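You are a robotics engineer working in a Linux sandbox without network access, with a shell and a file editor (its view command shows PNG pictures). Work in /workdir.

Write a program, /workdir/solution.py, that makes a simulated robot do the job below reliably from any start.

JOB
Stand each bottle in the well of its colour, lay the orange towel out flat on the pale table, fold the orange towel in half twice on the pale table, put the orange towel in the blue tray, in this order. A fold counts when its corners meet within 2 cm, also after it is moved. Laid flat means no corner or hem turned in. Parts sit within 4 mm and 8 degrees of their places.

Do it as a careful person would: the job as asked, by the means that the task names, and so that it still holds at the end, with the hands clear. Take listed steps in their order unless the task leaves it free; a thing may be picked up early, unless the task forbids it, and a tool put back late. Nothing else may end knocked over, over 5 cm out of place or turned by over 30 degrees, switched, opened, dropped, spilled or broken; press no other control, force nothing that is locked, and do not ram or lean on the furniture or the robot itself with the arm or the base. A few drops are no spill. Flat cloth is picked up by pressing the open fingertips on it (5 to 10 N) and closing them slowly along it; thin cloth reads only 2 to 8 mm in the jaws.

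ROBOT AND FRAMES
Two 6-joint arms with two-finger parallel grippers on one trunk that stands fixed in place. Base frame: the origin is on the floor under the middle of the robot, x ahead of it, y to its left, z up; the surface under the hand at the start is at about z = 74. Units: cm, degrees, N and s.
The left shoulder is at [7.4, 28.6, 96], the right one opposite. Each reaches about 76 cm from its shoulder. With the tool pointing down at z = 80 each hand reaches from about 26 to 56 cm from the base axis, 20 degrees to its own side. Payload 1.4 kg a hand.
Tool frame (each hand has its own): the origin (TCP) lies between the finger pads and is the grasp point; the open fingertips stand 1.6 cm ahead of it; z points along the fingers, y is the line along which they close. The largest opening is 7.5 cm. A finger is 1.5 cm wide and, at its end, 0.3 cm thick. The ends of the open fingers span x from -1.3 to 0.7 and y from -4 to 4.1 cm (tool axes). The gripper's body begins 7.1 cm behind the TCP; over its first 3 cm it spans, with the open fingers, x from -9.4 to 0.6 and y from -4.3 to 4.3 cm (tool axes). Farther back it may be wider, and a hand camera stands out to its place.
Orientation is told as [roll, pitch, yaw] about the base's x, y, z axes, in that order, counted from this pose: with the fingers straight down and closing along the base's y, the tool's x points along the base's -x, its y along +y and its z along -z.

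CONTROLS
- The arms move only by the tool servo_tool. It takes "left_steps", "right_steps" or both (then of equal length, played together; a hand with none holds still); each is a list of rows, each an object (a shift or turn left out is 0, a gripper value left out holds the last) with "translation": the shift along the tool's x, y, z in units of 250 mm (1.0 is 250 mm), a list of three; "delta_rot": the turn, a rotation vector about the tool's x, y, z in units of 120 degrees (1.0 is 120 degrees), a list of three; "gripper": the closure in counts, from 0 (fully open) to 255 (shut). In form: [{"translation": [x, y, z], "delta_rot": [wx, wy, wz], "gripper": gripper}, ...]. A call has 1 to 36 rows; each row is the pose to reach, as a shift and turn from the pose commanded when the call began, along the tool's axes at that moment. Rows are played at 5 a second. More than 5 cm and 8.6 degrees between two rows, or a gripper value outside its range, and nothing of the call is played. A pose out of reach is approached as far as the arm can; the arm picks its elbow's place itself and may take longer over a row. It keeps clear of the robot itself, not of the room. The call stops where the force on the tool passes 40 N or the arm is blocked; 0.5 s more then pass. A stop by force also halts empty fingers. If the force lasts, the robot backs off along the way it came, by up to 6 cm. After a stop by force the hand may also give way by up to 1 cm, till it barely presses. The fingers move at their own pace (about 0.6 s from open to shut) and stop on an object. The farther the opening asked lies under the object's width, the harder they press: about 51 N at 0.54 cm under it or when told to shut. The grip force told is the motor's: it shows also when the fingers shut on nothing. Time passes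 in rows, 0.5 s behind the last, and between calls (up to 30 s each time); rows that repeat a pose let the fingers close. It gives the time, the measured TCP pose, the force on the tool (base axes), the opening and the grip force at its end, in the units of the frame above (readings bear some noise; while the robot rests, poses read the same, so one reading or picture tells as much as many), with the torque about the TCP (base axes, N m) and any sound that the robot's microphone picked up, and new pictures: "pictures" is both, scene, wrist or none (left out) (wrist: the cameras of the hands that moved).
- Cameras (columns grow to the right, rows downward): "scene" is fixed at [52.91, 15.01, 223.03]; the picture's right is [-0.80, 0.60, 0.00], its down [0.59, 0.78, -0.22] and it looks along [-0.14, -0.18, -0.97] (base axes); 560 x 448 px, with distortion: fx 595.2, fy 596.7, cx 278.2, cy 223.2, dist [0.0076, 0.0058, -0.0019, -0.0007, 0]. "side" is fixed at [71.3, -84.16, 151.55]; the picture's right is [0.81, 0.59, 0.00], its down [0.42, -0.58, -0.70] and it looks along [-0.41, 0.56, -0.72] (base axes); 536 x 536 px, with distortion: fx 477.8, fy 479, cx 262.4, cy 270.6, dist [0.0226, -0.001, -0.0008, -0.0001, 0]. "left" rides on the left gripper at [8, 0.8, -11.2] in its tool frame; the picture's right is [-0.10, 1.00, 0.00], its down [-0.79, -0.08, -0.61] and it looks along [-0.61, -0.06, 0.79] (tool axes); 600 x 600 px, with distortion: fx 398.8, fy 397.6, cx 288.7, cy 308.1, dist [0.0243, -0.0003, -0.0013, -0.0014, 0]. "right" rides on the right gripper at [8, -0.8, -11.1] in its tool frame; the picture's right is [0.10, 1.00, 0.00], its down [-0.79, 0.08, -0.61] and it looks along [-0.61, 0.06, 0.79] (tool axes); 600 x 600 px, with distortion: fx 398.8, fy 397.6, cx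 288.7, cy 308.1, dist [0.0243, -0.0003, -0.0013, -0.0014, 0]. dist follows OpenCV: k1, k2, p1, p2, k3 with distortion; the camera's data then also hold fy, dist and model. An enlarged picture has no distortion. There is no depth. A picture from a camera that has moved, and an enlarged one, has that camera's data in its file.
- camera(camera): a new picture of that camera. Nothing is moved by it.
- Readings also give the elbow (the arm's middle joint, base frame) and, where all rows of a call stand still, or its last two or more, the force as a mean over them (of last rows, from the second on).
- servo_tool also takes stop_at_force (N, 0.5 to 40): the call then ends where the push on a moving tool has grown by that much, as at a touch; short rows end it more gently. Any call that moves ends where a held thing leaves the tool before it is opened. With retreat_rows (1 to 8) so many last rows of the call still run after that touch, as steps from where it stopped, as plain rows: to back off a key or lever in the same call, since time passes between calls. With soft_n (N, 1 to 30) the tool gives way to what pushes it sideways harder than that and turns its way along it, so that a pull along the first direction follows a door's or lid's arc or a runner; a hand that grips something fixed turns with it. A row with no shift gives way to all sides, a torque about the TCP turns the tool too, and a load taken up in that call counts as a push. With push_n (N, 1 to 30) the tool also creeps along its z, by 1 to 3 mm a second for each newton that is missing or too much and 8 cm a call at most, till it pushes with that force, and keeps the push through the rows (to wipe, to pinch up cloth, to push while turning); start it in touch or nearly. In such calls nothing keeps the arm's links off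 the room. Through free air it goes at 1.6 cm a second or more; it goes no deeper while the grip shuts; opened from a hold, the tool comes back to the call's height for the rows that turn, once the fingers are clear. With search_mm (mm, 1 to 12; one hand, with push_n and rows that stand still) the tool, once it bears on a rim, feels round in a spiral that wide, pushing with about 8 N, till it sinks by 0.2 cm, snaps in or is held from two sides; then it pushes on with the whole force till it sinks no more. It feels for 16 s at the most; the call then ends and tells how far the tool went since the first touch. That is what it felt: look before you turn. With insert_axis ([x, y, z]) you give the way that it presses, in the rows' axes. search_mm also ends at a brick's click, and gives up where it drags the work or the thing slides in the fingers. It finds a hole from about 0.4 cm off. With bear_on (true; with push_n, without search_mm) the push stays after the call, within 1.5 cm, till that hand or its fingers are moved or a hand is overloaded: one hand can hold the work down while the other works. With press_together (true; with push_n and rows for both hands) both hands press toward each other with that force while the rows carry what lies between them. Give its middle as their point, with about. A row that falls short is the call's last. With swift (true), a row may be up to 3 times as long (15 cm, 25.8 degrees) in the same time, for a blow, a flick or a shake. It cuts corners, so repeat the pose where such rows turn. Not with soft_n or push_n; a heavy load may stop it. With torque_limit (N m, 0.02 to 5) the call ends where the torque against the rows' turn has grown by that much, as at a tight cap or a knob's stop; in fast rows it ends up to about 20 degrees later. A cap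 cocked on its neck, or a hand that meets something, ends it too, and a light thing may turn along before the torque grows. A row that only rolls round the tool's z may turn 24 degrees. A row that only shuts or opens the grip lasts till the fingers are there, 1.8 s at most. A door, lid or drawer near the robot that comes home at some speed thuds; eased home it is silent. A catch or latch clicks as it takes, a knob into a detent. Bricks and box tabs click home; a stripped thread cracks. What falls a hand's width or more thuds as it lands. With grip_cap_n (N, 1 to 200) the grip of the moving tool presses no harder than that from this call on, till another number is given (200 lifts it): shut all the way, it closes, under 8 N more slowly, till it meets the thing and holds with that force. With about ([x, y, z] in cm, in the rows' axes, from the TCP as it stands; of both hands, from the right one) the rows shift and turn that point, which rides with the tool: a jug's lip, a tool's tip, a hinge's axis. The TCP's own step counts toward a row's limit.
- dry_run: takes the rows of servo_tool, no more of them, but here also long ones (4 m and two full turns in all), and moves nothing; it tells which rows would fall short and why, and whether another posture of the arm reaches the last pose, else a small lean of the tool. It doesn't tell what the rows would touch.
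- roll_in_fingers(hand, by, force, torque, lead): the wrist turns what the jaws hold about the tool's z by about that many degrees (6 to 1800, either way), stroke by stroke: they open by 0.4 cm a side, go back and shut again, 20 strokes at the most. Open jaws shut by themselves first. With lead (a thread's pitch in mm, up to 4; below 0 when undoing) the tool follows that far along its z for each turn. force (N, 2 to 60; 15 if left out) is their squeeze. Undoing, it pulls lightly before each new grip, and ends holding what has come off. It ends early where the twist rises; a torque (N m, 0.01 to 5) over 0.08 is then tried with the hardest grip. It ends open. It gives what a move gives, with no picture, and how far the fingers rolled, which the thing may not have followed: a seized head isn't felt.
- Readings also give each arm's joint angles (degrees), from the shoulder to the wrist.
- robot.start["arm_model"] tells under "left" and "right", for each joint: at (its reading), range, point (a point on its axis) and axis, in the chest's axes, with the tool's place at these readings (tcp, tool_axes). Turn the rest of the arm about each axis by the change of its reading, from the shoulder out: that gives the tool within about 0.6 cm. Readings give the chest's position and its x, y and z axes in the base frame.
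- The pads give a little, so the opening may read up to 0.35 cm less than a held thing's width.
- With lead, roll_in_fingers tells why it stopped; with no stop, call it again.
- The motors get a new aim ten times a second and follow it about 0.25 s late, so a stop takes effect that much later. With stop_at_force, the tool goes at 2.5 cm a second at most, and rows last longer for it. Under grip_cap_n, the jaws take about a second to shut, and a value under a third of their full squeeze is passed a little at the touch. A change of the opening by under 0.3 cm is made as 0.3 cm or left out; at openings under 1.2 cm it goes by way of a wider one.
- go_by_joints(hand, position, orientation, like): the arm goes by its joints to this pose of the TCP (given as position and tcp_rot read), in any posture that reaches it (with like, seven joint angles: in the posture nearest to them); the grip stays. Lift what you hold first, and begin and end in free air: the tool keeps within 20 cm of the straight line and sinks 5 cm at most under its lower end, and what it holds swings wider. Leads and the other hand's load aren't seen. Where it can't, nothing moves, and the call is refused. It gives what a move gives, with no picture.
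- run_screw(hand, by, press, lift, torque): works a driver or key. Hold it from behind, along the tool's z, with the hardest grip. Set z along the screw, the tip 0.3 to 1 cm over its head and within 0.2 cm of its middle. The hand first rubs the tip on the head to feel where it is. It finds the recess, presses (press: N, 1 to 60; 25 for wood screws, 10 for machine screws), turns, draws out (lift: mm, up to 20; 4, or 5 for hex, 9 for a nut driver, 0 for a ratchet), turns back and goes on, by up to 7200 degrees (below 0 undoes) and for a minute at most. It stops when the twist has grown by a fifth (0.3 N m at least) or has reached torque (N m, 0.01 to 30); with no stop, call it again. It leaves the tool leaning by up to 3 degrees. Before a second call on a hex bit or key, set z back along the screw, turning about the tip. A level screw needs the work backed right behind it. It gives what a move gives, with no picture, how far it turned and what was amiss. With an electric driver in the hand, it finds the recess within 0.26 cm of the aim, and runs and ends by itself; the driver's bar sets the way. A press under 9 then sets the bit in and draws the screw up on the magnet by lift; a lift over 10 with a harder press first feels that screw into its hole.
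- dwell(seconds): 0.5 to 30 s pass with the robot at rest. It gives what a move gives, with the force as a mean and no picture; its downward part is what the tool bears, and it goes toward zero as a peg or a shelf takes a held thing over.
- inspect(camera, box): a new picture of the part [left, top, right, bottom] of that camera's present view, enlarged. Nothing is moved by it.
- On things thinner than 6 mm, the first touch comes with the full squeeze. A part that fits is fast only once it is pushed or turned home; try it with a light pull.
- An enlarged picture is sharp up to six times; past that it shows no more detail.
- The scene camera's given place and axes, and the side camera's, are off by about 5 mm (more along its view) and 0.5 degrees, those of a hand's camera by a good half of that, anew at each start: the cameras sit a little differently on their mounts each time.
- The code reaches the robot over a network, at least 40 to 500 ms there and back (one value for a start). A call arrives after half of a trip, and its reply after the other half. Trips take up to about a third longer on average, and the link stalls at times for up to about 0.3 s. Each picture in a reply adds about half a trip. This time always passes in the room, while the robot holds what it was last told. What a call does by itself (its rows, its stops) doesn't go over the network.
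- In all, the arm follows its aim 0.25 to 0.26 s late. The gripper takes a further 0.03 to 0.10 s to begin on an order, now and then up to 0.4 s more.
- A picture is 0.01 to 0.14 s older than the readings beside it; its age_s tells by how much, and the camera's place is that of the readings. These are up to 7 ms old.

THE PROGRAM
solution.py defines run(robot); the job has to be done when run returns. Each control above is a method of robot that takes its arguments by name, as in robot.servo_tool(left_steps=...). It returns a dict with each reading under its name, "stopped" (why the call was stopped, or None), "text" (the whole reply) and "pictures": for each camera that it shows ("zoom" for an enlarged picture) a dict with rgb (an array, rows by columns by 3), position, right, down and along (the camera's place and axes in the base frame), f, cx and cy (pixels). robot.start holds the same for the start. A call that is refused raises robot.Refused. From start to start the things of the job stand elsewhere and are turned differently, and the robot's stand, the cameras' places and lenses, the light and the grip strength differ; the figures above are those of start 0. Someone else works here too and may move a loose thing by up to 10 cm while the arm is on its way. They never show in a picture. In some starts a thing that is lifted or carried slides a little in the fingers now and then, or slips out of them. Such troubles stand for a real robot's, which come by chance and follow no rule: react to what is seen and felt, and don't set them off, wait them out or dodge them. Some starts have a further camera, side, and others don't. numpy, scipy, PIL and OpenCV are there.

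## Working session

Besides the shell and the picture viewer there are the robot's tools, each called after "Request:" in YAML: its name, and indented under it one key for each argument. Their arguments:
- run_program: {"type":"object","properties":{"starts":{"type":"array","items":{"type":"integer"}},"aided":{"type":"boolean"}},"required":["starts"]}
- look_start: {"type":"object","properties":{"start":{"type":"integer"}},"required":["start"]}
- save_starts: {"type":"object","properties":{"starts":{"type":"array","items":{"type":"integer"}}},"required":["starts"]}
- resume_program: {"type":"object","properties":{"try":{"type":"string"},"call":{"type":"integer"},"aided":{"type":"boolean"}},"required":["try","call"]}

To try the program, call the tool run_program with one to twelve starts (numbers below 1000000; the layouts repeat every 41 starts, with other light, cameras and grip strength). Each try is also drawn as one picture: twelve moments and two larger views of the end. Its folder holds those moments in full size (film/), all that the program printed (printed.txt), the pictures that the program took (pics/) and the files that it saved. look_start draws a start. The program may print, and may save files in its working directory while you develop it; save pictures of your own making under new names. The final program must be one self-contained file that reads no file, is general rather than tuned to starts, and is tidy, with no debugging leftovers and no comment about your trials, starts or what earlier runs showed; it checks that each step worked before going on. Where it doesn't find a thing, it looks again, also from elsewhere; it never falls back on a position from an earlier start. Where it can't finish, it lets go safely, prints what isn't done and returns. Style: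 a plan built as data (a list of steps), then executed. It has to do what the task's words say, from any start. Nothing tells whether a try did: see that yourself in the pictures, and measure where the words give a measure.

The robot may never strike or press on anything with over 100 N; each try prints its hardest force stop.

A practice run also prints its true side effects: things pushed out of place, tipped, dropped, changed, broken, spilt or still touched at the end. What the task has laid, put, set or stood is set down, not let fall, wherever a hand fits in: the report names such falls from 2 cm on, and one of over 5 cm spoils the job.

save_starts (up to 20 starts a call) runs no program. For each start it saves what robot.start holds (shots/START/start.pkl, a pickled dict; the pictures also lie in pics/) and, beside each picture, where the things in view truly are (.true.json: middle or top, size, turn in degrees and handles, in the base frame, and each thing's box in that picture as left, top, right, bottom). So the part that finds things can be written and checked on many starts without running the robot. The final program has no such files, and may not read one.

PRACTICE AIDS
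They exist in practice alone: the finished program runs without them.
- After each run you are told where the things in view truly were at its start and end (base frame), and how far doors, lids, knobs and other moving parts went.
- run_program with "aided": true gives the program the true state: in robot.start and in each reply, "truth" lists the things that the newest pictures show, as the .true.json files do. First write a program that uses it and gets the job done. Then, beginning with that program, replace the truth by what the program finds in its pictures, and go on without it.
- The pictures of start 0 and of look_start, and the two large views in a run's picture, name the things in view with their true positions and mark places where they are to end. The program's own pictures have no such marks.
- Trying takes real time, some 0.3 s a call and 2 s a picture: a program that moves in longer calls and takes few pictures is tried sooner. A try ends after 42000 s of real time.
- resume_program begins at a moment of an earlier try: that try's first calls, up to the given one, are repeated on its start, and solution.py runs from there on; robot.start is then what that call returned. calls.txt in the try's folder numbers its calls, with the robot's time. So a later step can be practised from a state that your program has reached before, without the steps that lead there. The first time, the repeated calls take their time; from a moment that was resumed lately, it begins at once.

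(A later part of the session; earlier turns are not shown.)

```bash
cd /workdir && cat dev/t3.py | head -30; grep -n "PHASE\| CYCLE " runs/082_start18/log.txt | cut -c1-40 | tail -5;  grep -n "PHASE\| CYCLE " runs/082_start19/log.txt | cut -c1-40 | sed -n 21,25p; grep -n "PHASE\| CYCLE " runs/082_start21/log.txt | cut -c1-40 | head -5; ls runs/082_start18/*.jpg runs/082_start19/*.jpg | head
```

```text
# strips from above with true corners: t3.py cols size run:n ...
import sys; sys.path.insert(0,'/workdir/dev')
from v import views
from common import montage
from sol import *
ims=[];L=[];cache={}
for a in sys.argv[3:]:
    run,n=a.split(':');V=cache.setdefault(run,views(run))
    v=[v for v in V if v.n<=int(n) and v.name=='scene'][-1];t=v.truth['orange towel'];c=np.array(t['own_corners'])
    o=find_towel(v,lambda p:np.zeros(len(p),bool),2.4);m=fit_sheet(o).pose.p
    g=Grid(m[:2]-[9,18],m[:2]+[9,18],0.05);im=np.ascontiguousarray(v.from_above(v.rgb,g,75.5))
    im=np.clip((im.astype(float)-im.mean())*1.5+im.mean()+10,0,255).astype(np.uint8)
    q=np.array(t['corners']);off=m-q.mean(0)
    for p in c: cv2.circle(im,tuple(int(x) for x in g.pixel(p+off)),5,(0,0,255) if p[2]<np.median(c[:,2]) else (0,255,0),2)
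    ims.append(cv2.putText(np.ascontiguousarray(im[::-1,::-1]),a,(5,20),0,0.7,(255,255,0),2))
k=int(sys.argv[1]);w=int(sys.argv[2]);ims=[cv2.resize(i,(w,w//2),interpolation=cv2.INTER_AREA) for i in ims]
while len(ims)%k: ims.append(0*ims[0])
cv2.imwrite('/workdir/viz/a.jpg',np.vstack([np.hstack(ims[i:i+k]) for i in range(0,len(ims),k)])[...,::-1],[1,90])
601:[282 699s] CYCLE 1 [ 48.33 -15.38] [
618:[292 721s] PHASE lifted [54.4, -27.3
624:[294 725s] PHASE over [42.2, -27.6, 
630:[296 728s] PHASE landed [38.8, -27.7
637:[301 734s] PHASE freed [39.4, -29.7,
443:[212 369s] CYCLE 3 [48.5  -2.71] [32
460:[222 385s] PHASE lifted [52.1, -15.4
466:[224 388s] PHASE over [39.8, -15.0, 
472:[226 391s] PHASE landed [36.1, -15.7
479:[231 395s] PHASE freed [36.6, -16.8,
373:[174 370s] CYCLE 0 [ 50.72 -17.32] [
390:[184 389s] PHASE lifted [56.2, -26.6
396:[186 393s] PHASE over [41.4, -26.9, 
402:[188 396s] PHASE landed [37.6, -27.3
409:[193 400s] PHASE freed [39.3, -30.1,
runs/082_start18/d036_low.jpg
runs/082_start18/d038_low.jpg
runs/082_start18/d040_low.jpg
runs/082_start18/d062_low.jpg
runs/082_start18/d064_low.jpg
runs/082_start18/d088_low.jpg
runs/082_start18/d090_low.jpg
runs/082_start18/d092_low.jpg
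runs/082_start18/d116_low.jpg
runs/082_start18/d118_low.jpg
```

```bash
cd /workdir && cat > dev/c2.py <<'E'
# c2.py cols size run:n[,n..] ... : montage of views, rotated upright
import sys; sys.path.insert(0,'/workdir/dev')
from v import views
from sol import *
ims=[];k=int(sys.argv[1]);w=int(sys.argv[2])
for a in sys.argv[3:]:
    run,ns=a.split(':');V={v.n:v for v in views(run)}
    for n in ns.split(','):
        v=V[int(n)];im=v.rgb
        im=cv2.resize(im,(w,w),interpolation=cv2.INTER_AREA)
        ims.append(cv2.putText(np.ascontiguousarray(im),'%s:%s %s'%(run[-2:],n,v.name),(5,20),0,0.6,(0,255,0),2))
while len(ims)%k: ims.append(0*ims[0])
cv2.imwrite('/workdir/viz/a.jpg',np.vstack([np.hstack(ims[i:i+k]) for i in range(0,len(ims),k)])[...,::-1],[1,90])
E
python3 dev/c2.py 4 380 082_start18:291,292,294,296 082_start19:221,222,224,226 082_start21:183,184,186,188
```

```text
(no output)
```

View /workdir/viz/a.jpg

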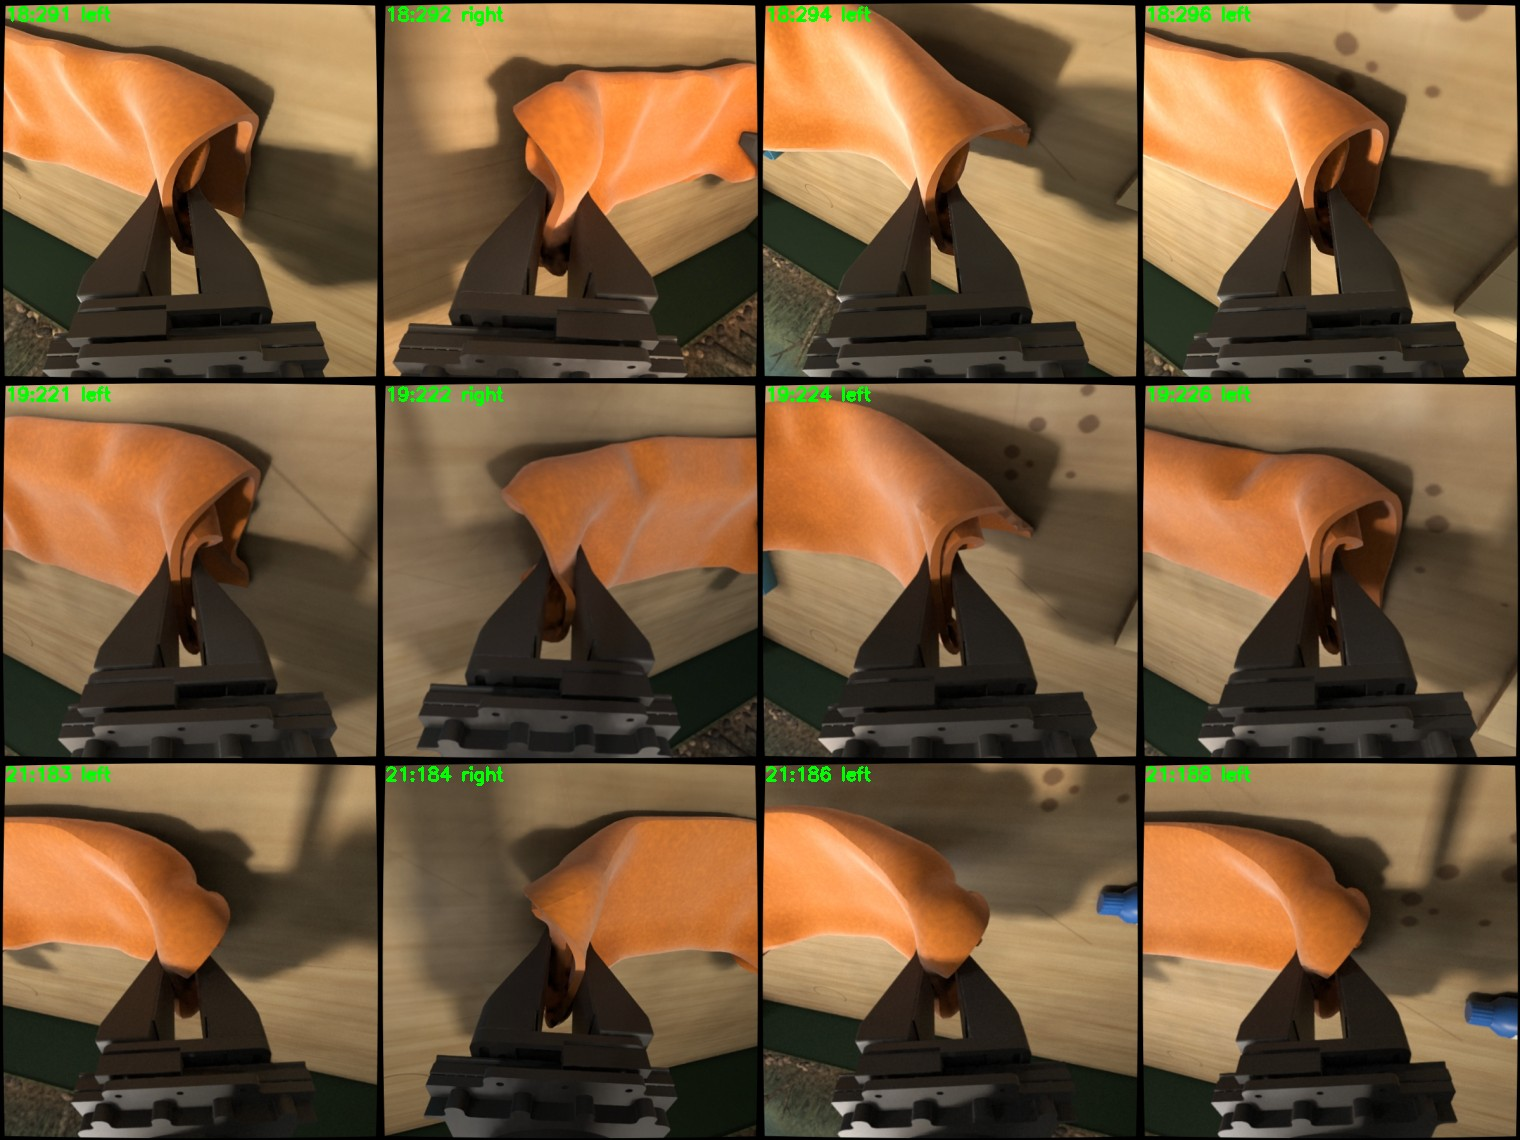

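```bash
cd /workdir && cat > dev/c3.py <<'E'
# c3.py RUNNO: what the hand cameras show on the table at the strip's ends after the lift
import sys,os,glob,re,ast; sys.path.insert(0,'/workdir/dev')
from v import views
from sol import *
ims=[]
for d in sorted(sum((glob.glob(f'/workdir/runs/{r}*') for r in sys.argv[1:]),[])):
    run=os.path.basename(d);L=open(d+'/log.txt').read().split('\n');num=lambda l:int(l[1:l.index(' ')])
    ns=[num(l) for l in L if 'PHASE lifted' in l]
    if not ns: continue
    V=views(run);by={v.n:v for v in V}
    for n in ns:
        sc=[v for v in V if v.n<n and v.name=='scene'][-1];sh=fit_sheet(find_towel(sc,lambda p:np.zeros(len(p),bool),2.4))
        ends=[edge_between(*sh.corners[p]) for p in ([3,0],[1,2])]
        for (h,s),e,v in zip(HANDS.items(),ends,(by[n-1],by[n])):
            P=placed(e,np.stack(np.meshgrid(np.arange(-3,7,0.1),-s*np.arange(-7,7,0.1),[0.5]),-1)[:,:,0])
            im=sample(v.rgb,v.pixel(P)).astype(np.uint8);m=sample(coloured(v,'orange'),v.pixel(P))>0.5
            im[m&~morph(m,cv2.MORPH_ERODE,1)]=(0,255,255);im[::10,::10]=255;im[:,30]=(0,0,255);im[70]=(0,0,255)
            im=cv2.resize(im,(150,210));ims.append(cv2.putText(im,'%s:%d%s'%(run.split('start')[1],n,h[0]),(2,14),0,0.5,(0,255,0),1))
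k=11
while len(ims)%k: ims.append(0*ims[0])
cv2.imwrite('/workdir/viz/a.jpg',np.vstack([np.hstack(ims[i:i+k]) for i in range(0,len(ims),k)])[...,::-1],[1,90])
E
python3 dev/c3.py 082
```

```text
(no output)
```

View /workdir/viz/a.jpg

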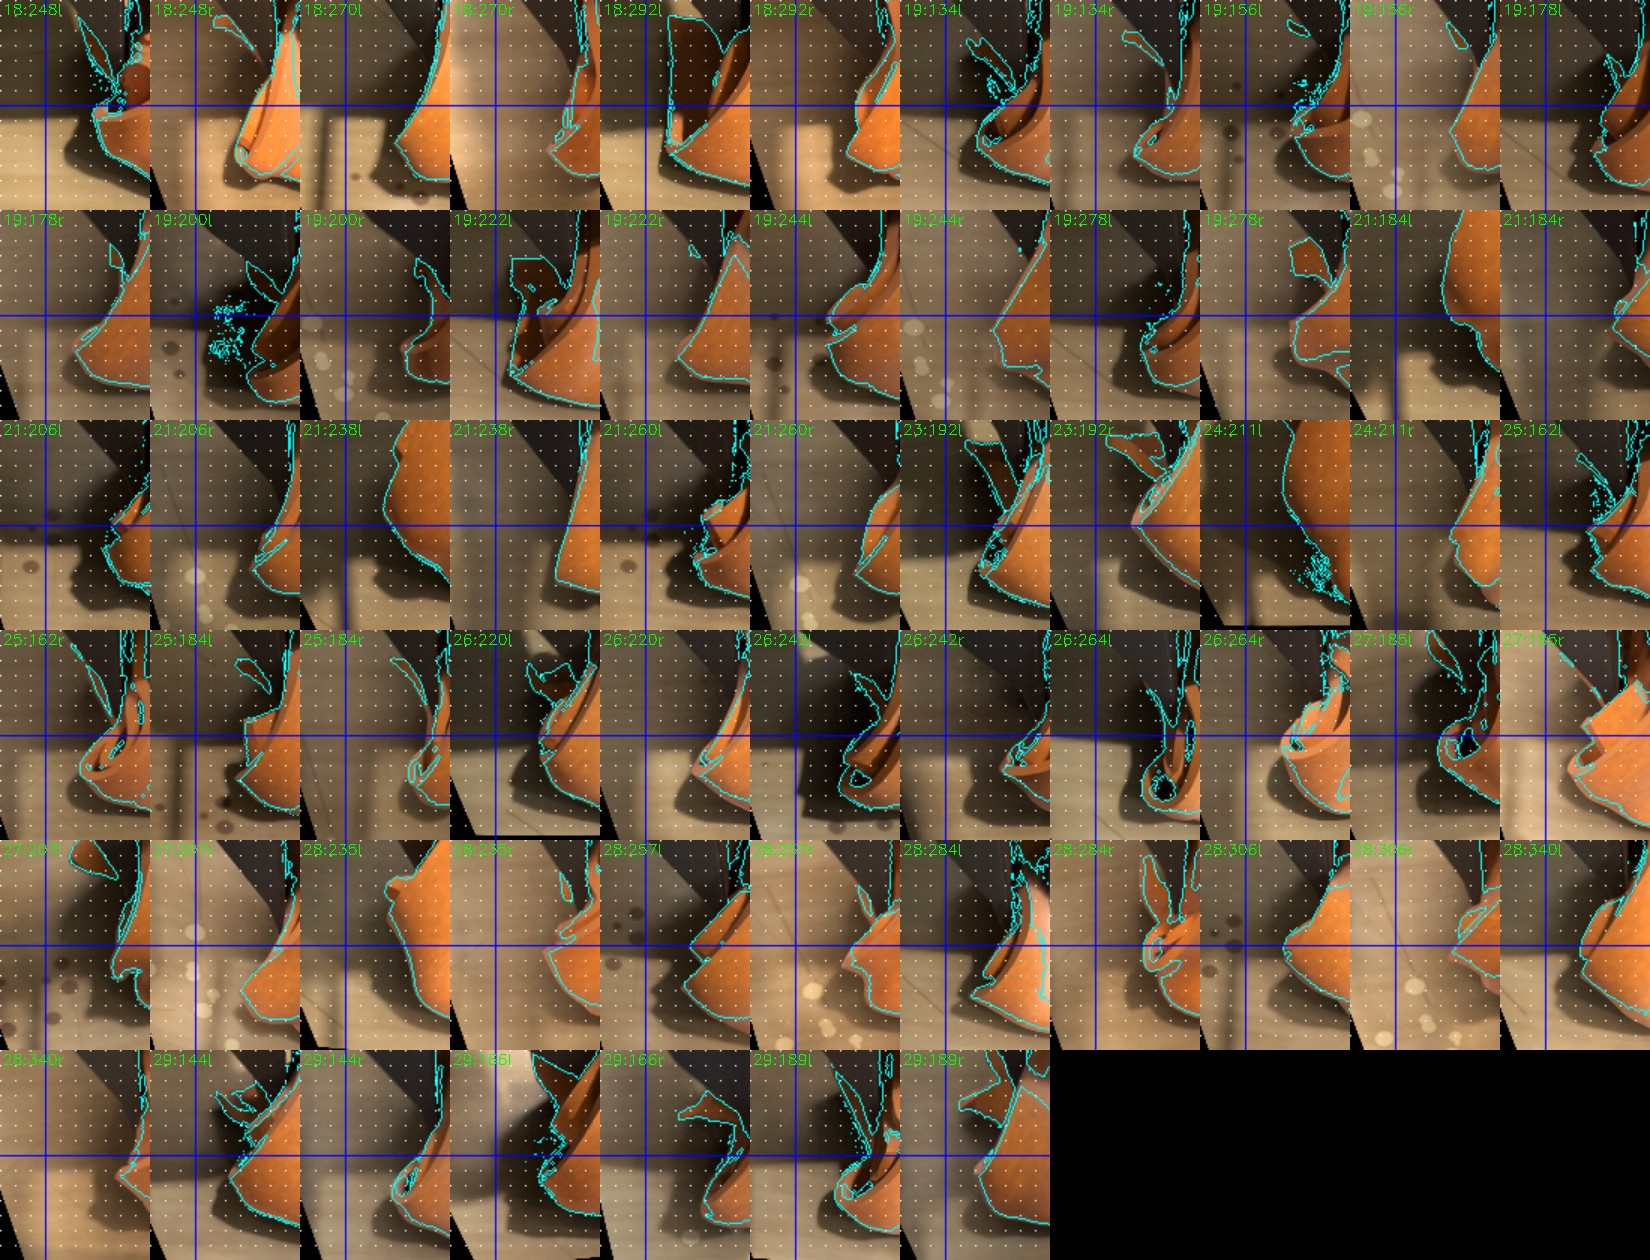

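```bash
cd /workdir && python3 dev/t3.py 3 520 082_start23:204 082_start24:223 082_start28:352 082_start19:290 082_start29:201 082_start27:219 082_start21:195 082_start26:231 082_start28:246; cp viz/a.jpg viz/b.jpg; python3 dev/t1.py 082 2>&1 | cut -c1-330
```

```text
082_start0 FLAT@37[27] L27 L51 !no tip of the towel is in reach FLAT@191[88] L34 L50 S31 shake FLAT@374[158] L50 S26 shake FLAT@487[198] !a pinch missed the cloth, or a l FLAT@518[214] END 518 

082_start18 FLAT@48[27] L42 L53 S17 L54 S17 L53 S26 shake FLAT@373[148] draw_ FLAT@425[166] shake FLAT@473[184] draw_ F1@525[202] gap1.41 F2@570[220] gap1.92 FETCH@612[238] END 740 

082_start19 FLAT@31[27] L48 S26 shake FLAT@136[69] draw_ F1@180[87] gap1.43 F2@216[106] gap1.43 FETCH@246[124] FETCH@429[256] PUT@450[268] END 484 

082_start20 ROOM@36[27] FLAT@56[40] L50 S25 shake FLAT@165[81] !the towel's corners are out of r FLAT@171[86] slide FLAT@193[95] !stopped in row 19 (left hand): t FLAT@233[111] L34 L48 S25 shake FLAT@404[176] !stopped in row 19 (left hand): t FLAT@441[192] END 454 

082_start21 ROOM@28[26] FLAT@51[39] L44 S24 shake FLAT@155[80] L50 S26 shake FLAT@256[120] draw_ F1@301[138] gap1.08 F2@338[156] gap1.08 FETCH@370[174] !the towel's corners are out of r !the towel's corners are out of r END 515 

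082_start23 FLAT@33[26] L50 S25 shake FLAT@153[67] draw_ F1@201[85] gap0.68 F2@239[103] gap1.25 FETCH@274[121] !the towel's corners are out of r !the towel's corners are out of r !the towel's corners are out of r !the towel's corners are out of r !the towel's corners are out of r !the towel's corners are out of r FETCH@307[151] 

082_start24 ROOM@31[27] FLAT@50[40] L49 S26 shake FLAT@158[81] !the towel's corners are out of r FLAT@163[86] slide FLAT@181[95] draw_ F1@224[113] gap1.1 F2@259[131] gap1.23 FETCH@290[149] !the towel's corners are out of r !the towel's corners are out of r !the towel's corners are out of r !the towel's corners are out of r !the 

082_start25 FLAT@32[27] L36 L52 S25 shake FLAT@200[97] draw_ F1@244[115] gap0.55 F2@278[133] gap0.55 FETCH@308[151] END 371 

082_start26 ROOM@34[27] FLAT@55[40] !the hanging towel's end cannot b FLAT@132[70] L43 L49 !stopped in row 24 (left hand): t FLAT@267[117] L51 S26 shake FLAT@368[156] draw_ F1@412[174] gap0.31 F2@450[192] gap1.4 FETCH@484[210] END 588 

082_start27 ROOM@43[27] FLAT@66[40] L44 S25 shake FLAT@184[82] L50 S26 shake FLAT@292[121] draw_ F1@341[139] gap0.94 F2@386[157] gap1.23 FETCH@427[175] END 504 

082_start28 ROOM@32[27] FLAT@52[40] L40 L50 S29 shake FLAT@220[107] L46 S22 shake FLAT@329[147] !the towel's corners are out of r FLAT@334[152] slide FLAT@355[161] draw_ F1@399[179] gap0.49 F2@434[197] gap1.21 FETCH@465[215] !the towel's corners are out of r !the towel's corners are out of r !the towel's corners are out of r FET

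082_start29 ROOM@30[26] FLAT@54[39] L50 S25 shake FLAT@161[80] draw_ F1@207[98] gap1.31 F2@244[116] gap1.31 FETCH@278[134] END 382 
```

View /workdir/viz/b.jpg

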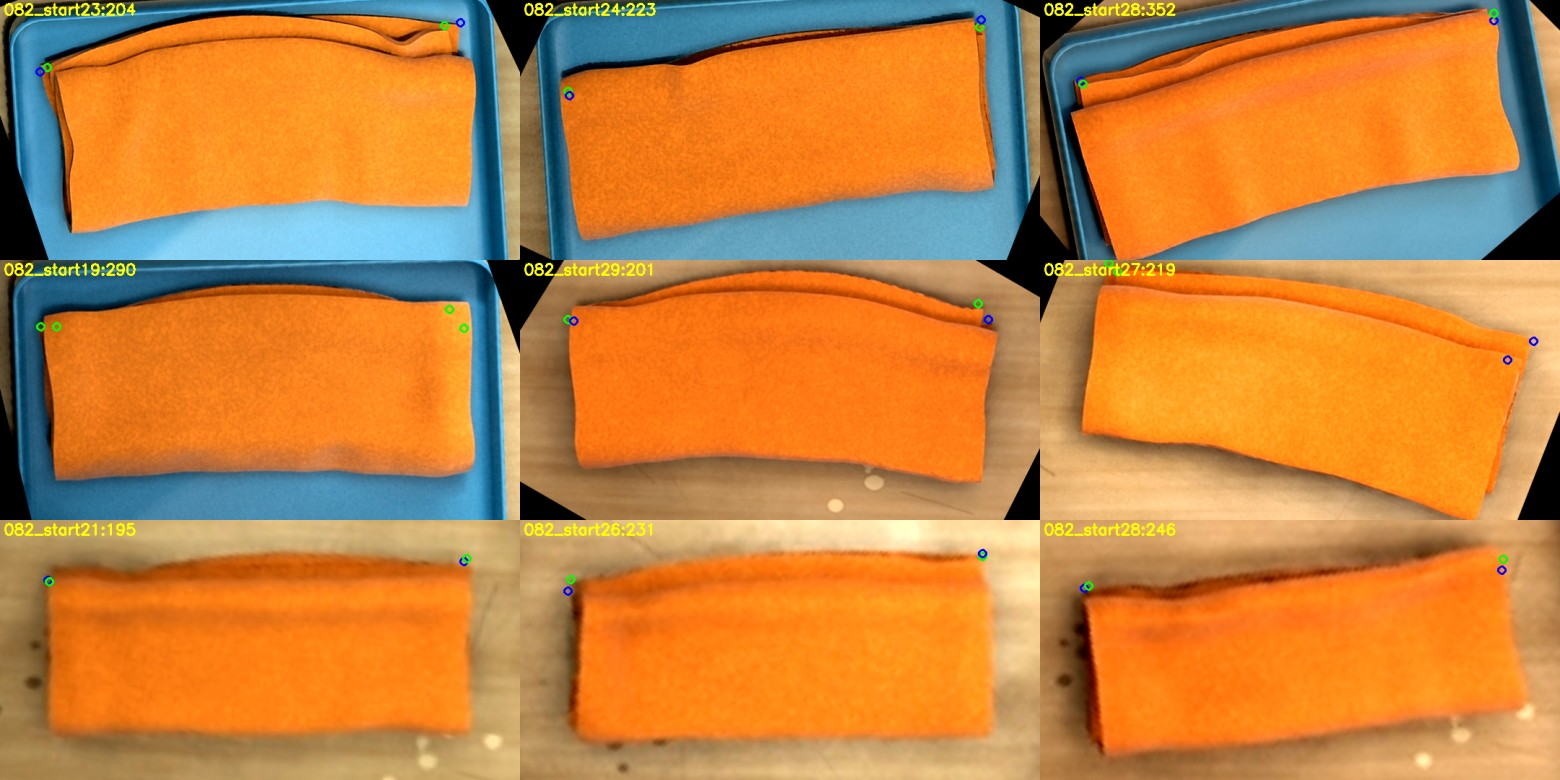

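```bash
cd /workdir && python3 dev/u3.py 082 2>&1 | cut -c1-120; for s in 18 19 21 23 24 25 26 27 28 29; do echo == $s; grep " TOP \| CYCLE \|dragged" runs/082_start$s/log.txt | awk '/ CYCLE /{c=1; v=$4} /dragged/{if(c){print "   before", last; d=1}} / TOP /{last=$0; if(c&&d){print "V" v " after ", $0; exit}}' | cut -c1-130; done; sed -n '/^def find_top/,/^def /p;/^def corner_reach/,/^$/p' src/p6_towel_see.py
```

```text
082/18 crease [-0.6 -0.2 -1.4 -0.3] jaw 0.51 1.05 pin [ 4.3 -2.6  4.3  2.9] drag [-0.7  0.0 -0.4  1.1] z [ 0.1 -0.1  0.1
082/26 crease [-0.8 -0.8 -1.2  0.0] jaw 0.97 0.97 pin [ 4.7 -2.9  4.5  2.7] drag [ 0.2 -0.6  0.0  1.1] z [ 0.1 -0.1  0.1
082/27 crease [-0.2  0.3 -1.1  0.1] jaw 0.55 0.66 pin [ 4.3 -2.6  4.5  2.5] drag [ 0.0 -0.2 -0.6  0.7] z [ 0.1 -0.2  0.1
082/29 crease [-0.5  0.5 -0.8 -0.4] jaw 0.53 0.88 pin [ 4.5 -2.5  4.5  2.5] drag [-0.2 -0.5 -0.0  0.8] z [ 0.1 -0.2  0.1
082/23 crease [-1.1 -0.7 -0.6 -0.1] jaw 0.65 0.80 pin [ 4.4 -2.6  4.4  2.4] drag [-0.3 -0.2 -0.4  1.0] z [ 0.1 -0.1  0.1
082/21 crease [-0.0  0.1 -0.1 -0.5] jaw 0.83 0.75 pin [ 4.1 -2.6  4.3  2.7] drag [-0.1 -0.4 -0.5  0.6] z [ 0.1 -0.2  0.1
082/19 crease [-0.3  0.3  0.3 -1.1] jaw 0.52 0.86 pin [ 4.2 -2.6  4.3  2.5] drag [ 0.0  0.4 -0.3  1.2] z [ 0.1  0.0  0.1
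082/25 crease [ 0.0 -0.3  0.4 -0.1] jaw 0.90 0.96 pin [ 4.4 -2.7  4.4  2.8] drag [ 0.1 -0.4  0.1  1.0] z [ 0.1 -0.1  0.1
082/24 crease [-0.1  0.7  0.5 -1.0] jaw 0.75 0.50 pin [ 4.5 -2.7  4.3  2.5] drag [-0.1 -0.9 -0.3  0.9] z [ 0.2 -0.3  0.1
082/28 crease [-0.1 -0.2  1.2 -0.2] jaw 0.96 0.48 pin [ 4.6 -2.6  4.5  2.5] drag [ 0.2 -0.8 -0.4  0.8] z [ 0.1 -0.2  0.1
== 18
   before [238 612s] TOP 0.85 [1.01 0.79] [1.76 0.13] [-0.22  0.31] [-0.03  0.08] 4 1.92
V3 after  [260 654s] TOP 0.86 [0.87 0.34] [2.06 0.09] [-0.1   0.81] [0.01 0.1 ] 4 1.92
== 19
   before [124 246s] TOP 0.87 [0.54 0.58] [-0.06  1.04] [0.17 0.3 ] [0.19 0.1 ] 4 1.43
V3 after  [146 276s] TOP 0.94 [0.01 0.18] [-0.14  0.08] [0.28 0.31] [0.36 0.1 ] 4 1.43
== 21
   before [174 370s] TOP 0.89 [0.53 0.27] [0.43 0.41] [0.09 0.23] [0.13 0.08] 4 1.08
V0 after  [196 404s] TOP 0.88 [0.5  0.23] [0.75 0.17] [0.24 0.23] [0.22 0.11] 4 1.08
== 23
   before [181 367s] TOP 0.82 [1.17 0.94] [1.6  0.12] [0.16 0.81] [0.21 0.14] 4 1.25
V3 after  [204 406s] TOP 0.83 [0.85 0.96] [ 2.79 -0.25] [0.28 0.55] [0.26 0.42] 4 1.25
== 24
   before [200 354s] TOP 0.92 [0.38 0.18] [0.1  1.18] [0.14 0.31] [0.13 0.37] 4 1.23
V0 after  [223 387s] TOP 0.95 [-0.04  0.19] [-0.19  0.75] [0.24 0.2 ] [0.25 0.24] 4 1.23
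== 25
   before [151 308s] TOP 0.95 [0.24 0.46] [0.05 0.22] [-0.    0.57] [0.05 0.25] 4 0.55
V3 after  [174 340s] TOP 0.94 [0.11 0.33] [-0.02  0.24] [0.1  1.33] [0.1  0.29] 4 0.55
== 26
   before [210 484s] TOP 0.83 [1.09 0.77] [1.74 0.05] [0.04 0.64] [0.07 0.07] 4 1.4
V1 after  [232 518s] TOP 0.85 [1.14 0.51] [1.8  0.04] [0.09 0.84] [0.08 0.16] 4 1.4
== 27
   before [175 427s] TOP 0.83 [1.31 0.03] [1.34 1.15] [0.07 0.15] [0.11 0.84] 4 1.23
V3 after  [197 465s] TOP 0.85 [2.07 0.11] [1.4  0.82] [0.11 0.18] [0.06 0.65] 4 1.23
== 28
   before [225 474s] TOP 0.92 [0.45 0.94] [0.22 0.27] [0.16 1.01] [0.15 0.27] 4 1.21
V0 after  [247 506s] TOP 0.93 [0.44 0.4 ] [-0.17  0.3 ] [0.26 0.97] [0.31 0.29] 4 1.21
== 29
   before [134 278s] TOP 0.85 [0.67 0.61] [1.29 0.65] [0.11 0.23] [0.14 0.06] 4 1.31
V1 after  [156 312s] TOP 0.91 [0.1  0.23] [1.08 0.01] [0.35 0.16] [0.25 0.02] 4 1.31
def find_top(view, outline, height):
    """The outline of the towel's top layer, whose edges shade the layers under it."""
    grid, z = Grid(outline.points.min(0) - 2, outline.points.max(0) + 2, 0.08), TABLE_Z + height
    cloth = mask_from_above(view, coloured(view, "orange"), grid, z)
    green = view.from_above(view.rgb[..., 1].astype(np.float32), grid, z)
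    edges = sharp_edges(np.log(green + 10), grid.step)
    plain = morph(cloth & (edges < 2.4 * np.median(edges[cloth])), cv2.MORPH_ERODE, 3)
    points = traced(morph((patches(plain) or [plain])[0], cv2.MORPH_DILATE, 6) & cloth, grid)
    return Outline(points, view.shows(points, 4))


def smoothed(loop, sigma):
def corner_reach(points, pose, radius=1.0):
    """How far points reach outward along both axes of a frame, at its far and its near corners."""
    seen = local(pose, points)[:, :2] * np.array([[1, 1], [1, -1], [-1, 1], [-1, -1]])[:, None]
    return np.array([q[norm(q - q[q.sum(1).argmax()]) < radius].max(0) for q in seen])
```

```bash
cd /workdir && grep -n "blocked" -B14 runs/082_start20/log.txt | grep -v "TROUBLE" | cut -c1-260 | head -40
```

```text
188-[99 200s] confirm right -2.5 66 0
189-[100 203s]    mv l tip [29.86 -2.55 74.62] err [ 0.07 -0.04  0.25] 0.84 F [ 0.3 -0.5  0.3] w 5.97   
190-[100 203s]    mv r tip [ 30.81 -30.21  74.34] err [-0.14 -0.24 -0.05] 0.43 F [0.1 0.7 0.7] w 5.71   
191-[101 207s]    mv l tip [31.7  -4.49 74.33] err [-0.4  -0.21  0.16] 0.97 F [-1.4  1.1  7. ] w 0.4 {'push_n': 6, 'insert_axis': [-0.1042062369000103, 0.07845909572784492, 0.9914561162697556]}  
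192-[102 210s]    mv r tip [ 32.52 -28.51  74.15] err [-0.61 -0.4   0.02] 1.52 F [-1.7 -3.4 12.1] w 0.36 {'push_n': 6, 'insert_axis': [0.1042062369000103, -0.07845909572784493, 0.9914561162697557]}  
193-[102 210s] dragged [array([-0.65, -0.46, -0.52]), array([-0.47, -0.2 , -0.4 ])] [0.4, 0.36]
194-[103 212s]    mv l tip [32.03 -4.45 77.32] err [ 0.37  0.01 -0.48] 0.59 F [-0.8  0.1 -0.9] w 0.4   
195-[103 212s]    mv r tip [ 32.91 -28.41  77.45] err [ 0.35  0.09 -0.21] 0.51 F [-0.2 -0.2 -1.5] w 0.33   
196-[103 212s]   carry [('l', array([32.76, -3.47, 83.  ]), array([-5., -0.,  0.])), ('r', array([ 33.64, -28.62,  83.  ]), array([ 0., -5.,  0.]))] 0.09
197-[103 212s]   carry [('l', array([ 36.76,  -3.33, 102.  ]), array([-10., -10., -10.])), ('r', array([ 37.64, -28.48, 102.  ]), array([  1., -15.,   0.]))] 0.47
198-[104 214s]    mv l tip [ 36.58  -3.29 101.95] err [-0.14  0.01 -0.05] 0.9 F [-3.3  2.3 -3.7] w 0.4   
199-[104 214s]    mv r tip [ 37.96 -28.3  101.8 ] err [ 0.33  0.17 -0.2 ] 0.41 F [-2.3  0.5 -2.4] w 0.33   
200-[104 214s]   carry [('l', array([ 49.  ,  -2.42, 121.  ]), array([ -0., -60., -15.])), ('r', array([ 49.  , -27.58, 121.  ]), array([ -0., -45.,   0.]))] 1.15
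201-[104 214s]   carry [('l', array([ 72.  ,  -2.42, 119.5 ]), array([-15., -90.,  -0.])), ('r', array([ 72.  , -27.58, 119.5 ]), array([ 15., -75.,   0.]))] 2.65
202:[105 220s]    mv l tip [ 72.13  -2.63 118.23] err [ 0.23 -0.27 -1.22] 2.7 F [-2.3  2.5 -1.5] w 0.4  stopped in row 19 (left hand): the arm was blocked; the commanded pose is now the measured one ['stops so far: 1']
203:[105 220s]    mv r tip [ 72.53 -27.48 118.68] err [ 0.52  0.1  -0.8 ] 1.13 F [-0.7  0.7  0. ] w 0.33  stopped in row 19 (left hand): the arm was blocked; the commanded pose is now the measured one ['stops so far: 1']
--
357-[180 410s] confirm right -2.5 72 0
358-[181 412s]    mv l tip [38.42  2.43 74.67] err [0.23 0.02 0.17] 0.18 F [ 0.5 -0.4  1.7] w 5.74   ['stops so far: 1']
359-[181 412s]    mv r tip [ 35.85 -24.56  74.7 ] err [ 0.24 -0.02  0.17] 0.28 F [-0.4  0.5  0.5] w 5.78   ['stops so far: 1']
360-[182 416s]    mv l tip [40.44  1.37 74.45] err [-0.21  0.44 -0.06] 1.55 F [-3.   1.6  7.2] w 0.46 {'push_n': 6, 'insert_axis': [0.0, -0.026176948307873153, 0.9996573249755573]}  ['stops so far: 1']
361-[183 420s]    mv r tip [ 37.56 -22.73  74.33] err [-0.45  0.23 -0.14] 2.0 F [-2.5 -1.4  7.7] w 0.63 {'push_n': 6, 'insert_axis': [-0.10449264397394827, -0.02617694830787315, 0.9941810975534691]}  ['stops so far: 1']
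362-[183 420s] dragged [array([-0.34,  0.53, -0.3 ]), array([-0.87,  0.5 , -0.43])] [0.46, 0.63]
363-[184 421s]    mv l tip [40.82  0.96 77.43] err [ 0.34 -0.4  -0.5 ] 0.36 F [ 0.  -0.1 -2.1] w 0.43   ['stops so far: 1']
364-[184 421s]    mv r tip [ 38.25 -22.96  77.22] err [ 0.63 -0.22 -0.62] 0.46 F [ 0.4  0.4 -0.5] w 0.63   ['stops so far: 1']
365-[184 421s]   carry [('l', array([41.19,  1.23, 83.  ]), array([0., 0., 0.])), ('r', array([ 38.63, -23.79,  83.  ]), array([0., 0., 0.]))] 0.04
366-[184 421s]   carry [('l', array([ 45.16,   0.83, 102.  ]), array([-16., -13.,   0.])), ('r', array([ 42.61, -24.2 , 102.  ]), array([ -2., -15.,  -0.]))] 0.41
367-[185 423s]    mv l tip [ 45.1    0.62 101.9 ] err [-0.04 -0.24 -0.09] 0.79 F [-4.4  4.  -4. ] w 0.43   ['stops so far: 1']
368-[185 423s]    mv r tip [ 42.37 -24.11 102.24] err [-0.24  0.09  0.24] 0.57 F [-1.5  0.8 -3. ] w 0.63   ['stops so far: 1']
369-[185 423s]   carry [('l', array([ 49.  ,  -2.42, 121.  ]), array([-15., -60., -15.])), ('r', array([ 49.  , -27.58, 121.  ]), array([ -0., -45.,   0.]))] 1.1
370-[185 423s]   carry [('l', array([ 72.  ,  -2.42, 119.5 ]), array([-30., -90., -15.])), ('r', array([ 72.  , -27.58, 119.5 ]), array([ -0., -75.,   0.]))] 2.93
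371:[186 428s]    mv l tip [ 71.94  -3.   121.02] err [-0.18 -0.47  1.41] 2.76 F [-5.4  2.9 -2.7] w 0.4  stopped in row 19 (left hand): the arm was blocked; the commanded pose is now the measured one ['stops so far: 2']
372:[186 428s]    mv r tip [ 71.14 -27.07 118.81] err [-0.84  0.5  -0.62] 2.94 F [-0.5 -0.8  0.5] w 0.49  stopped in row 19 (left hand): the arm was blocked; the commanded pose is now the measured one ['stops so far: 2']
```

```bash
cd /workdir && sed -n '/^def level_poses/,/^def lift_edge/p' src/p8_towel.py | tail -n +17
```

```text
def find_lowest(rig, room, hand):
    """The lowest point of the hanging towel, as a hand's camera sees it from two sides at its level."""
    top, obstacles = rig.arms[opposite(hand)].tip, room.obstacles()
    lowest, sights, barred = top - 49 * UP, [], []

    def tried_already(yaw):
        return sum((np.maximum(45 - abs(wrapped(yaw - bearing(way))), 0) / 12) ** 2
                   for way in barred + [ray for _, ray in sights[-1:]])

    for _ in range(6):
        pose, = level_poses(rig, hand, lowest, obstacles, [(15, -4)], 72, 0, tried_already)
        try:
            approach(rig, {hand: pose}, obstacles + [hanging_room(rig, opposite(hand))],
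                     opening=FULL_OPENING, rest=1)
        except Trouble:
            dbg("BARRED", sys.exc_info()[1])  #dbg
            barred.append(pose.R[:, 2])
            continue
        sight = sight_lowest(rig.hand_view(hand))
        if not sight:
            lowest = top + 0.75 * (lowest - top)
        elif abs(sight[1][2]) > 0.22:
            lowest = lowest + 0.7 * (crossing([sight], lowest)[0] - lowest)
        else:
            sights = sights[-1:] + [sight]
            lowest, miss = crossing(sights, lowest)
            dbg("lowest", lowest - top, miss, sight[1]); dbg("     ", *_true_towel())  #dbg
            if sights[0][1] @ sight[1] < 0.95 and miss < 1.3 and norm((lowest - top)[:2]) < 16:
                return lowest
        lowest = top + np.clip(lowest - top, [-10, -10, -55], [10, 10, -22])
    raise Trouble("the hanging towel's end cannot be made out")


def catch_lowest(rig, room, hand):
    """Take the lowest point of the hanging towel, which is always a corner.

    The hand comes from its own side, so that the towel does not wind round its arm later, and
    with its camera up, so that its slanting fingers reach no cloth higher up.
    """
    top, obstacles = rig.arms[opposite(hand)].tip, room.obstacles()
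    for attempt in range(3):
        goal = find_lowest(rig, room, hand) + (1.9 + 0.7 * attempt) * UP
        start, *way = level_poses(rig, hand, goal, obstacles, CATCHING, 80, 180,
                                  lambda yaw: heading(yaw) @ (goal - top) / 4 + 3 * (HANDS[hand] * yaw > -45))
        approach(rig, {hand: start}, obstacles + [hanging_room(rig, opposite(hand))])
        rig.go(hand, *way, speed=14)
        if PICS: rig.hand_view(hand)  #dbg
        rig.set_jaws([hand], 0.0)
        for _ in range(3):
            rig.call("dwell", seconds=0.8)
            if rig.arms[hand].opening < 1:
                break
        if PICS: rig.hand_view(hand); dbg("caught", hand_span(rig), rig.arms[hand].opening, *_true_towel())  #dbg
        if hand in holding(rig):
            return
        rig.go(hand, start, opening=FULL_OPENING)
    raise Trouble(f"the {hand} hand missed the hanging towel's end")


def tip_over(rig, room, lane, yaws, high):
    """Turn the towel that hangs from the high hand end over end, with the other hand at its foot."""
    length = 0.92 * hand_span(rig)
    span = max(0.54 * length, 19)
    top, drop = HANG_HEIGHT - 5, np.sqrt(max(length ** 2 - span ** 2, 0))
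    first, last = (station(yaws, shifted(lane, HANDS[hand] * (6 - span / 2) * lane.R[:, 1]), 15,
                           paired(hand, top, top - drop), span, paired(hand, -140, -60), 60,
                           paired(hand, 70, 30)) for hand in (high, opposite(high)))
    level = station(yaws, lane, 13, top - drop / 2, max(length, span), -90, 60, 30)
    if PICS: carry(rig, [first, level], room.obstacles(), speed=18); dbg_side(rig, 32)  #dbg
    if PICS: return carry(rig, [last], room.obstacles(), speed=18)  #dbg
    carry(rig, [first, level, last], room.obstacles(), speed=18)


# Speed, rest and places (ahead, height) that lay a hanging towel away from the robot. Its free end
# has to touch down slowly and at a flat angle, or the hem gets tucked under.
LAYING_AWAY = [(12, 4, [(1.5, 45.5)]), (6, 0, [(3, 44.5), (18, 37.5)]), (15, 0, [(26, 28), (33, 17), (37, 5)])]


def take_next_tip(rig, room, lane, hands, spot):
    """Let the first of these hands go, and pinch up the tip of the towel that lies near a spot."""
    let_go(rig, {hands[0]: lane.R[:, 0]}, room.obstacles())
    clear_view(rig, spot + circle(12), room.obstacles(), hands)
    room.towel = room.top = find_towel(rig.look_around(spot, 26), partial(behind_arms, rig))
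    dbg_side(rig)  #dbg
    tips = [tip for tip in tips_near(room.towel, spot, 2.5) if norm(tip - spot) < 15]
    return take_tip(rig, room, lane, hands, tips[:2])


def trail_corner(rig, room, lane, hand):
    """Trail a caught corner out and pinch it from the table, so that the towel hangs open from it."""
    hang(rig, room, lane, hand, CAUGHT)
    carry(rig, [station({hand: CAUGHT}, lane, ahead, height, 12, -150, 60, lean) for ahead, height, lean
                in ((9, 42, 45), (8, 19, 40), (19, 12, 35), (30, 3, 25))], room.obstacles(), speed=17)
    spot = at_height(rig.arms[hand].tip, TABLE_Z) + 2 * lane.R[:, 0]
    return take_next_tip(rig, room, lane, [hand, opposite(hand)], spot)


def exchange_corner(rig, room, lane, yaws, hand):
    """Lay a hand's end of the diagonal away, and take the corner beside the other end; gives its yaw."""
    pair = partial(paired, hand)
    for speed, rest, places in LAYING_AWAY:
        carry(rig, [station(yaws, lane, pair(ahead, 9), pair(height + 1, 9), 24, pair(-130, -50), 60, pair(45, 0))
                    for ahead, height in places], room.obstacles(), speed=speed, rest=rest)
    return take_next_tip(rig, room, lane, [hand], placed(lane, [8, 12 * HANDS[hand], 0]))[1]


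def stretch(rig, room, lane, yaws):
    """Lift the towel and draw it taut between the hands; gives the span for that."""
    over, slack = partial(station, yaws, lane, 12), max(0.85 * hand_span(rig), 17)
    carry(rig, [over(24, slack, -SPLAY, 60), over(42, slack, -10, 60)], room.obstacles())
    carry(rig, [over(42, 52, -35, 60)], room.obstacles(), stop_at_force=7)
    dbg("span", slack, hand_span(rig) - 0.7)  #dbg
    dbg_side(rig, 32)  #dbg
    return hand_span(rig) - 0.7


def take_short_edge(rig, room, lane):
    """Go from corner to corner of the crumpled towel, up to a short edge; gives the yaws and span.

    The hand that came second leads the next time, since its side of the towel hangs out best.
    """
    spot = placed(lane, [5, 12 * HANDS[room.lead], 0])
    tips, folded = tips_near(room.towel, spot, 9) + list(room.towel.points[::30]), room.layers > 1
    if folded:
        tips = tips_near(room.top, placed(fit_sheet(room.towel).pose, [11, 14, 0]), 9) + list(room.top.points[::30])
    high, yaw = take_tip(rig, room, lane, [room.lead, opposite(room.lead)], tips)
    for _ in range(5):
        low = room.lead = opposite(high)
        dbg_cap()  #dbg
        yaws = {high: yaw, low: CAUGHT}
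        hang(rig, room, lane, high, yaw)
        catch_lowest(rig, room, low)
        length = hand_span(rig)
        dbg("LENGTH", length)  #dbg
        tip_over(rig, room, lane, yaws, high)
        if length < ROUGH_DIAGONAL:
            room.layers = 2 if folded and length < HALF_DIAGONAL else 1
            high, yaw = trail_corner(rig, room, lane, low)
            continue
        yaws[low] = exchange_corner(rig, room, lane, yaws, low)
        span = stretch(rig, room, lane, yaws)
        if 20.5 < span < 31.5:
            return yaws, span
        if length < TRUE_DIAGONAL:
            high, yaw = low, yaws[low]
    raise Trouble("no short edge of the towel came to hand")


def shake_out(rig, room, lane, yaws, span):
    """Lay the hanging towel away from the robot, so that its free end lies open."""
    for speed, rest, places in LAYING_AWAY:
        carry(rig, [station(yaws, lane, *place, span, 0, 60) for place in places], room.obstacles(),
              speed=speed, rest=rest)
    let_go(rig, dict.fromkeys(yaws, -lane.R[:, 0]), room.obstacles())


def hand_span(rig):
    return norm(rig.arms["left"].tip - rig.arms["right"].tip)


def lift_edge(rig, room, lane, corners):
```

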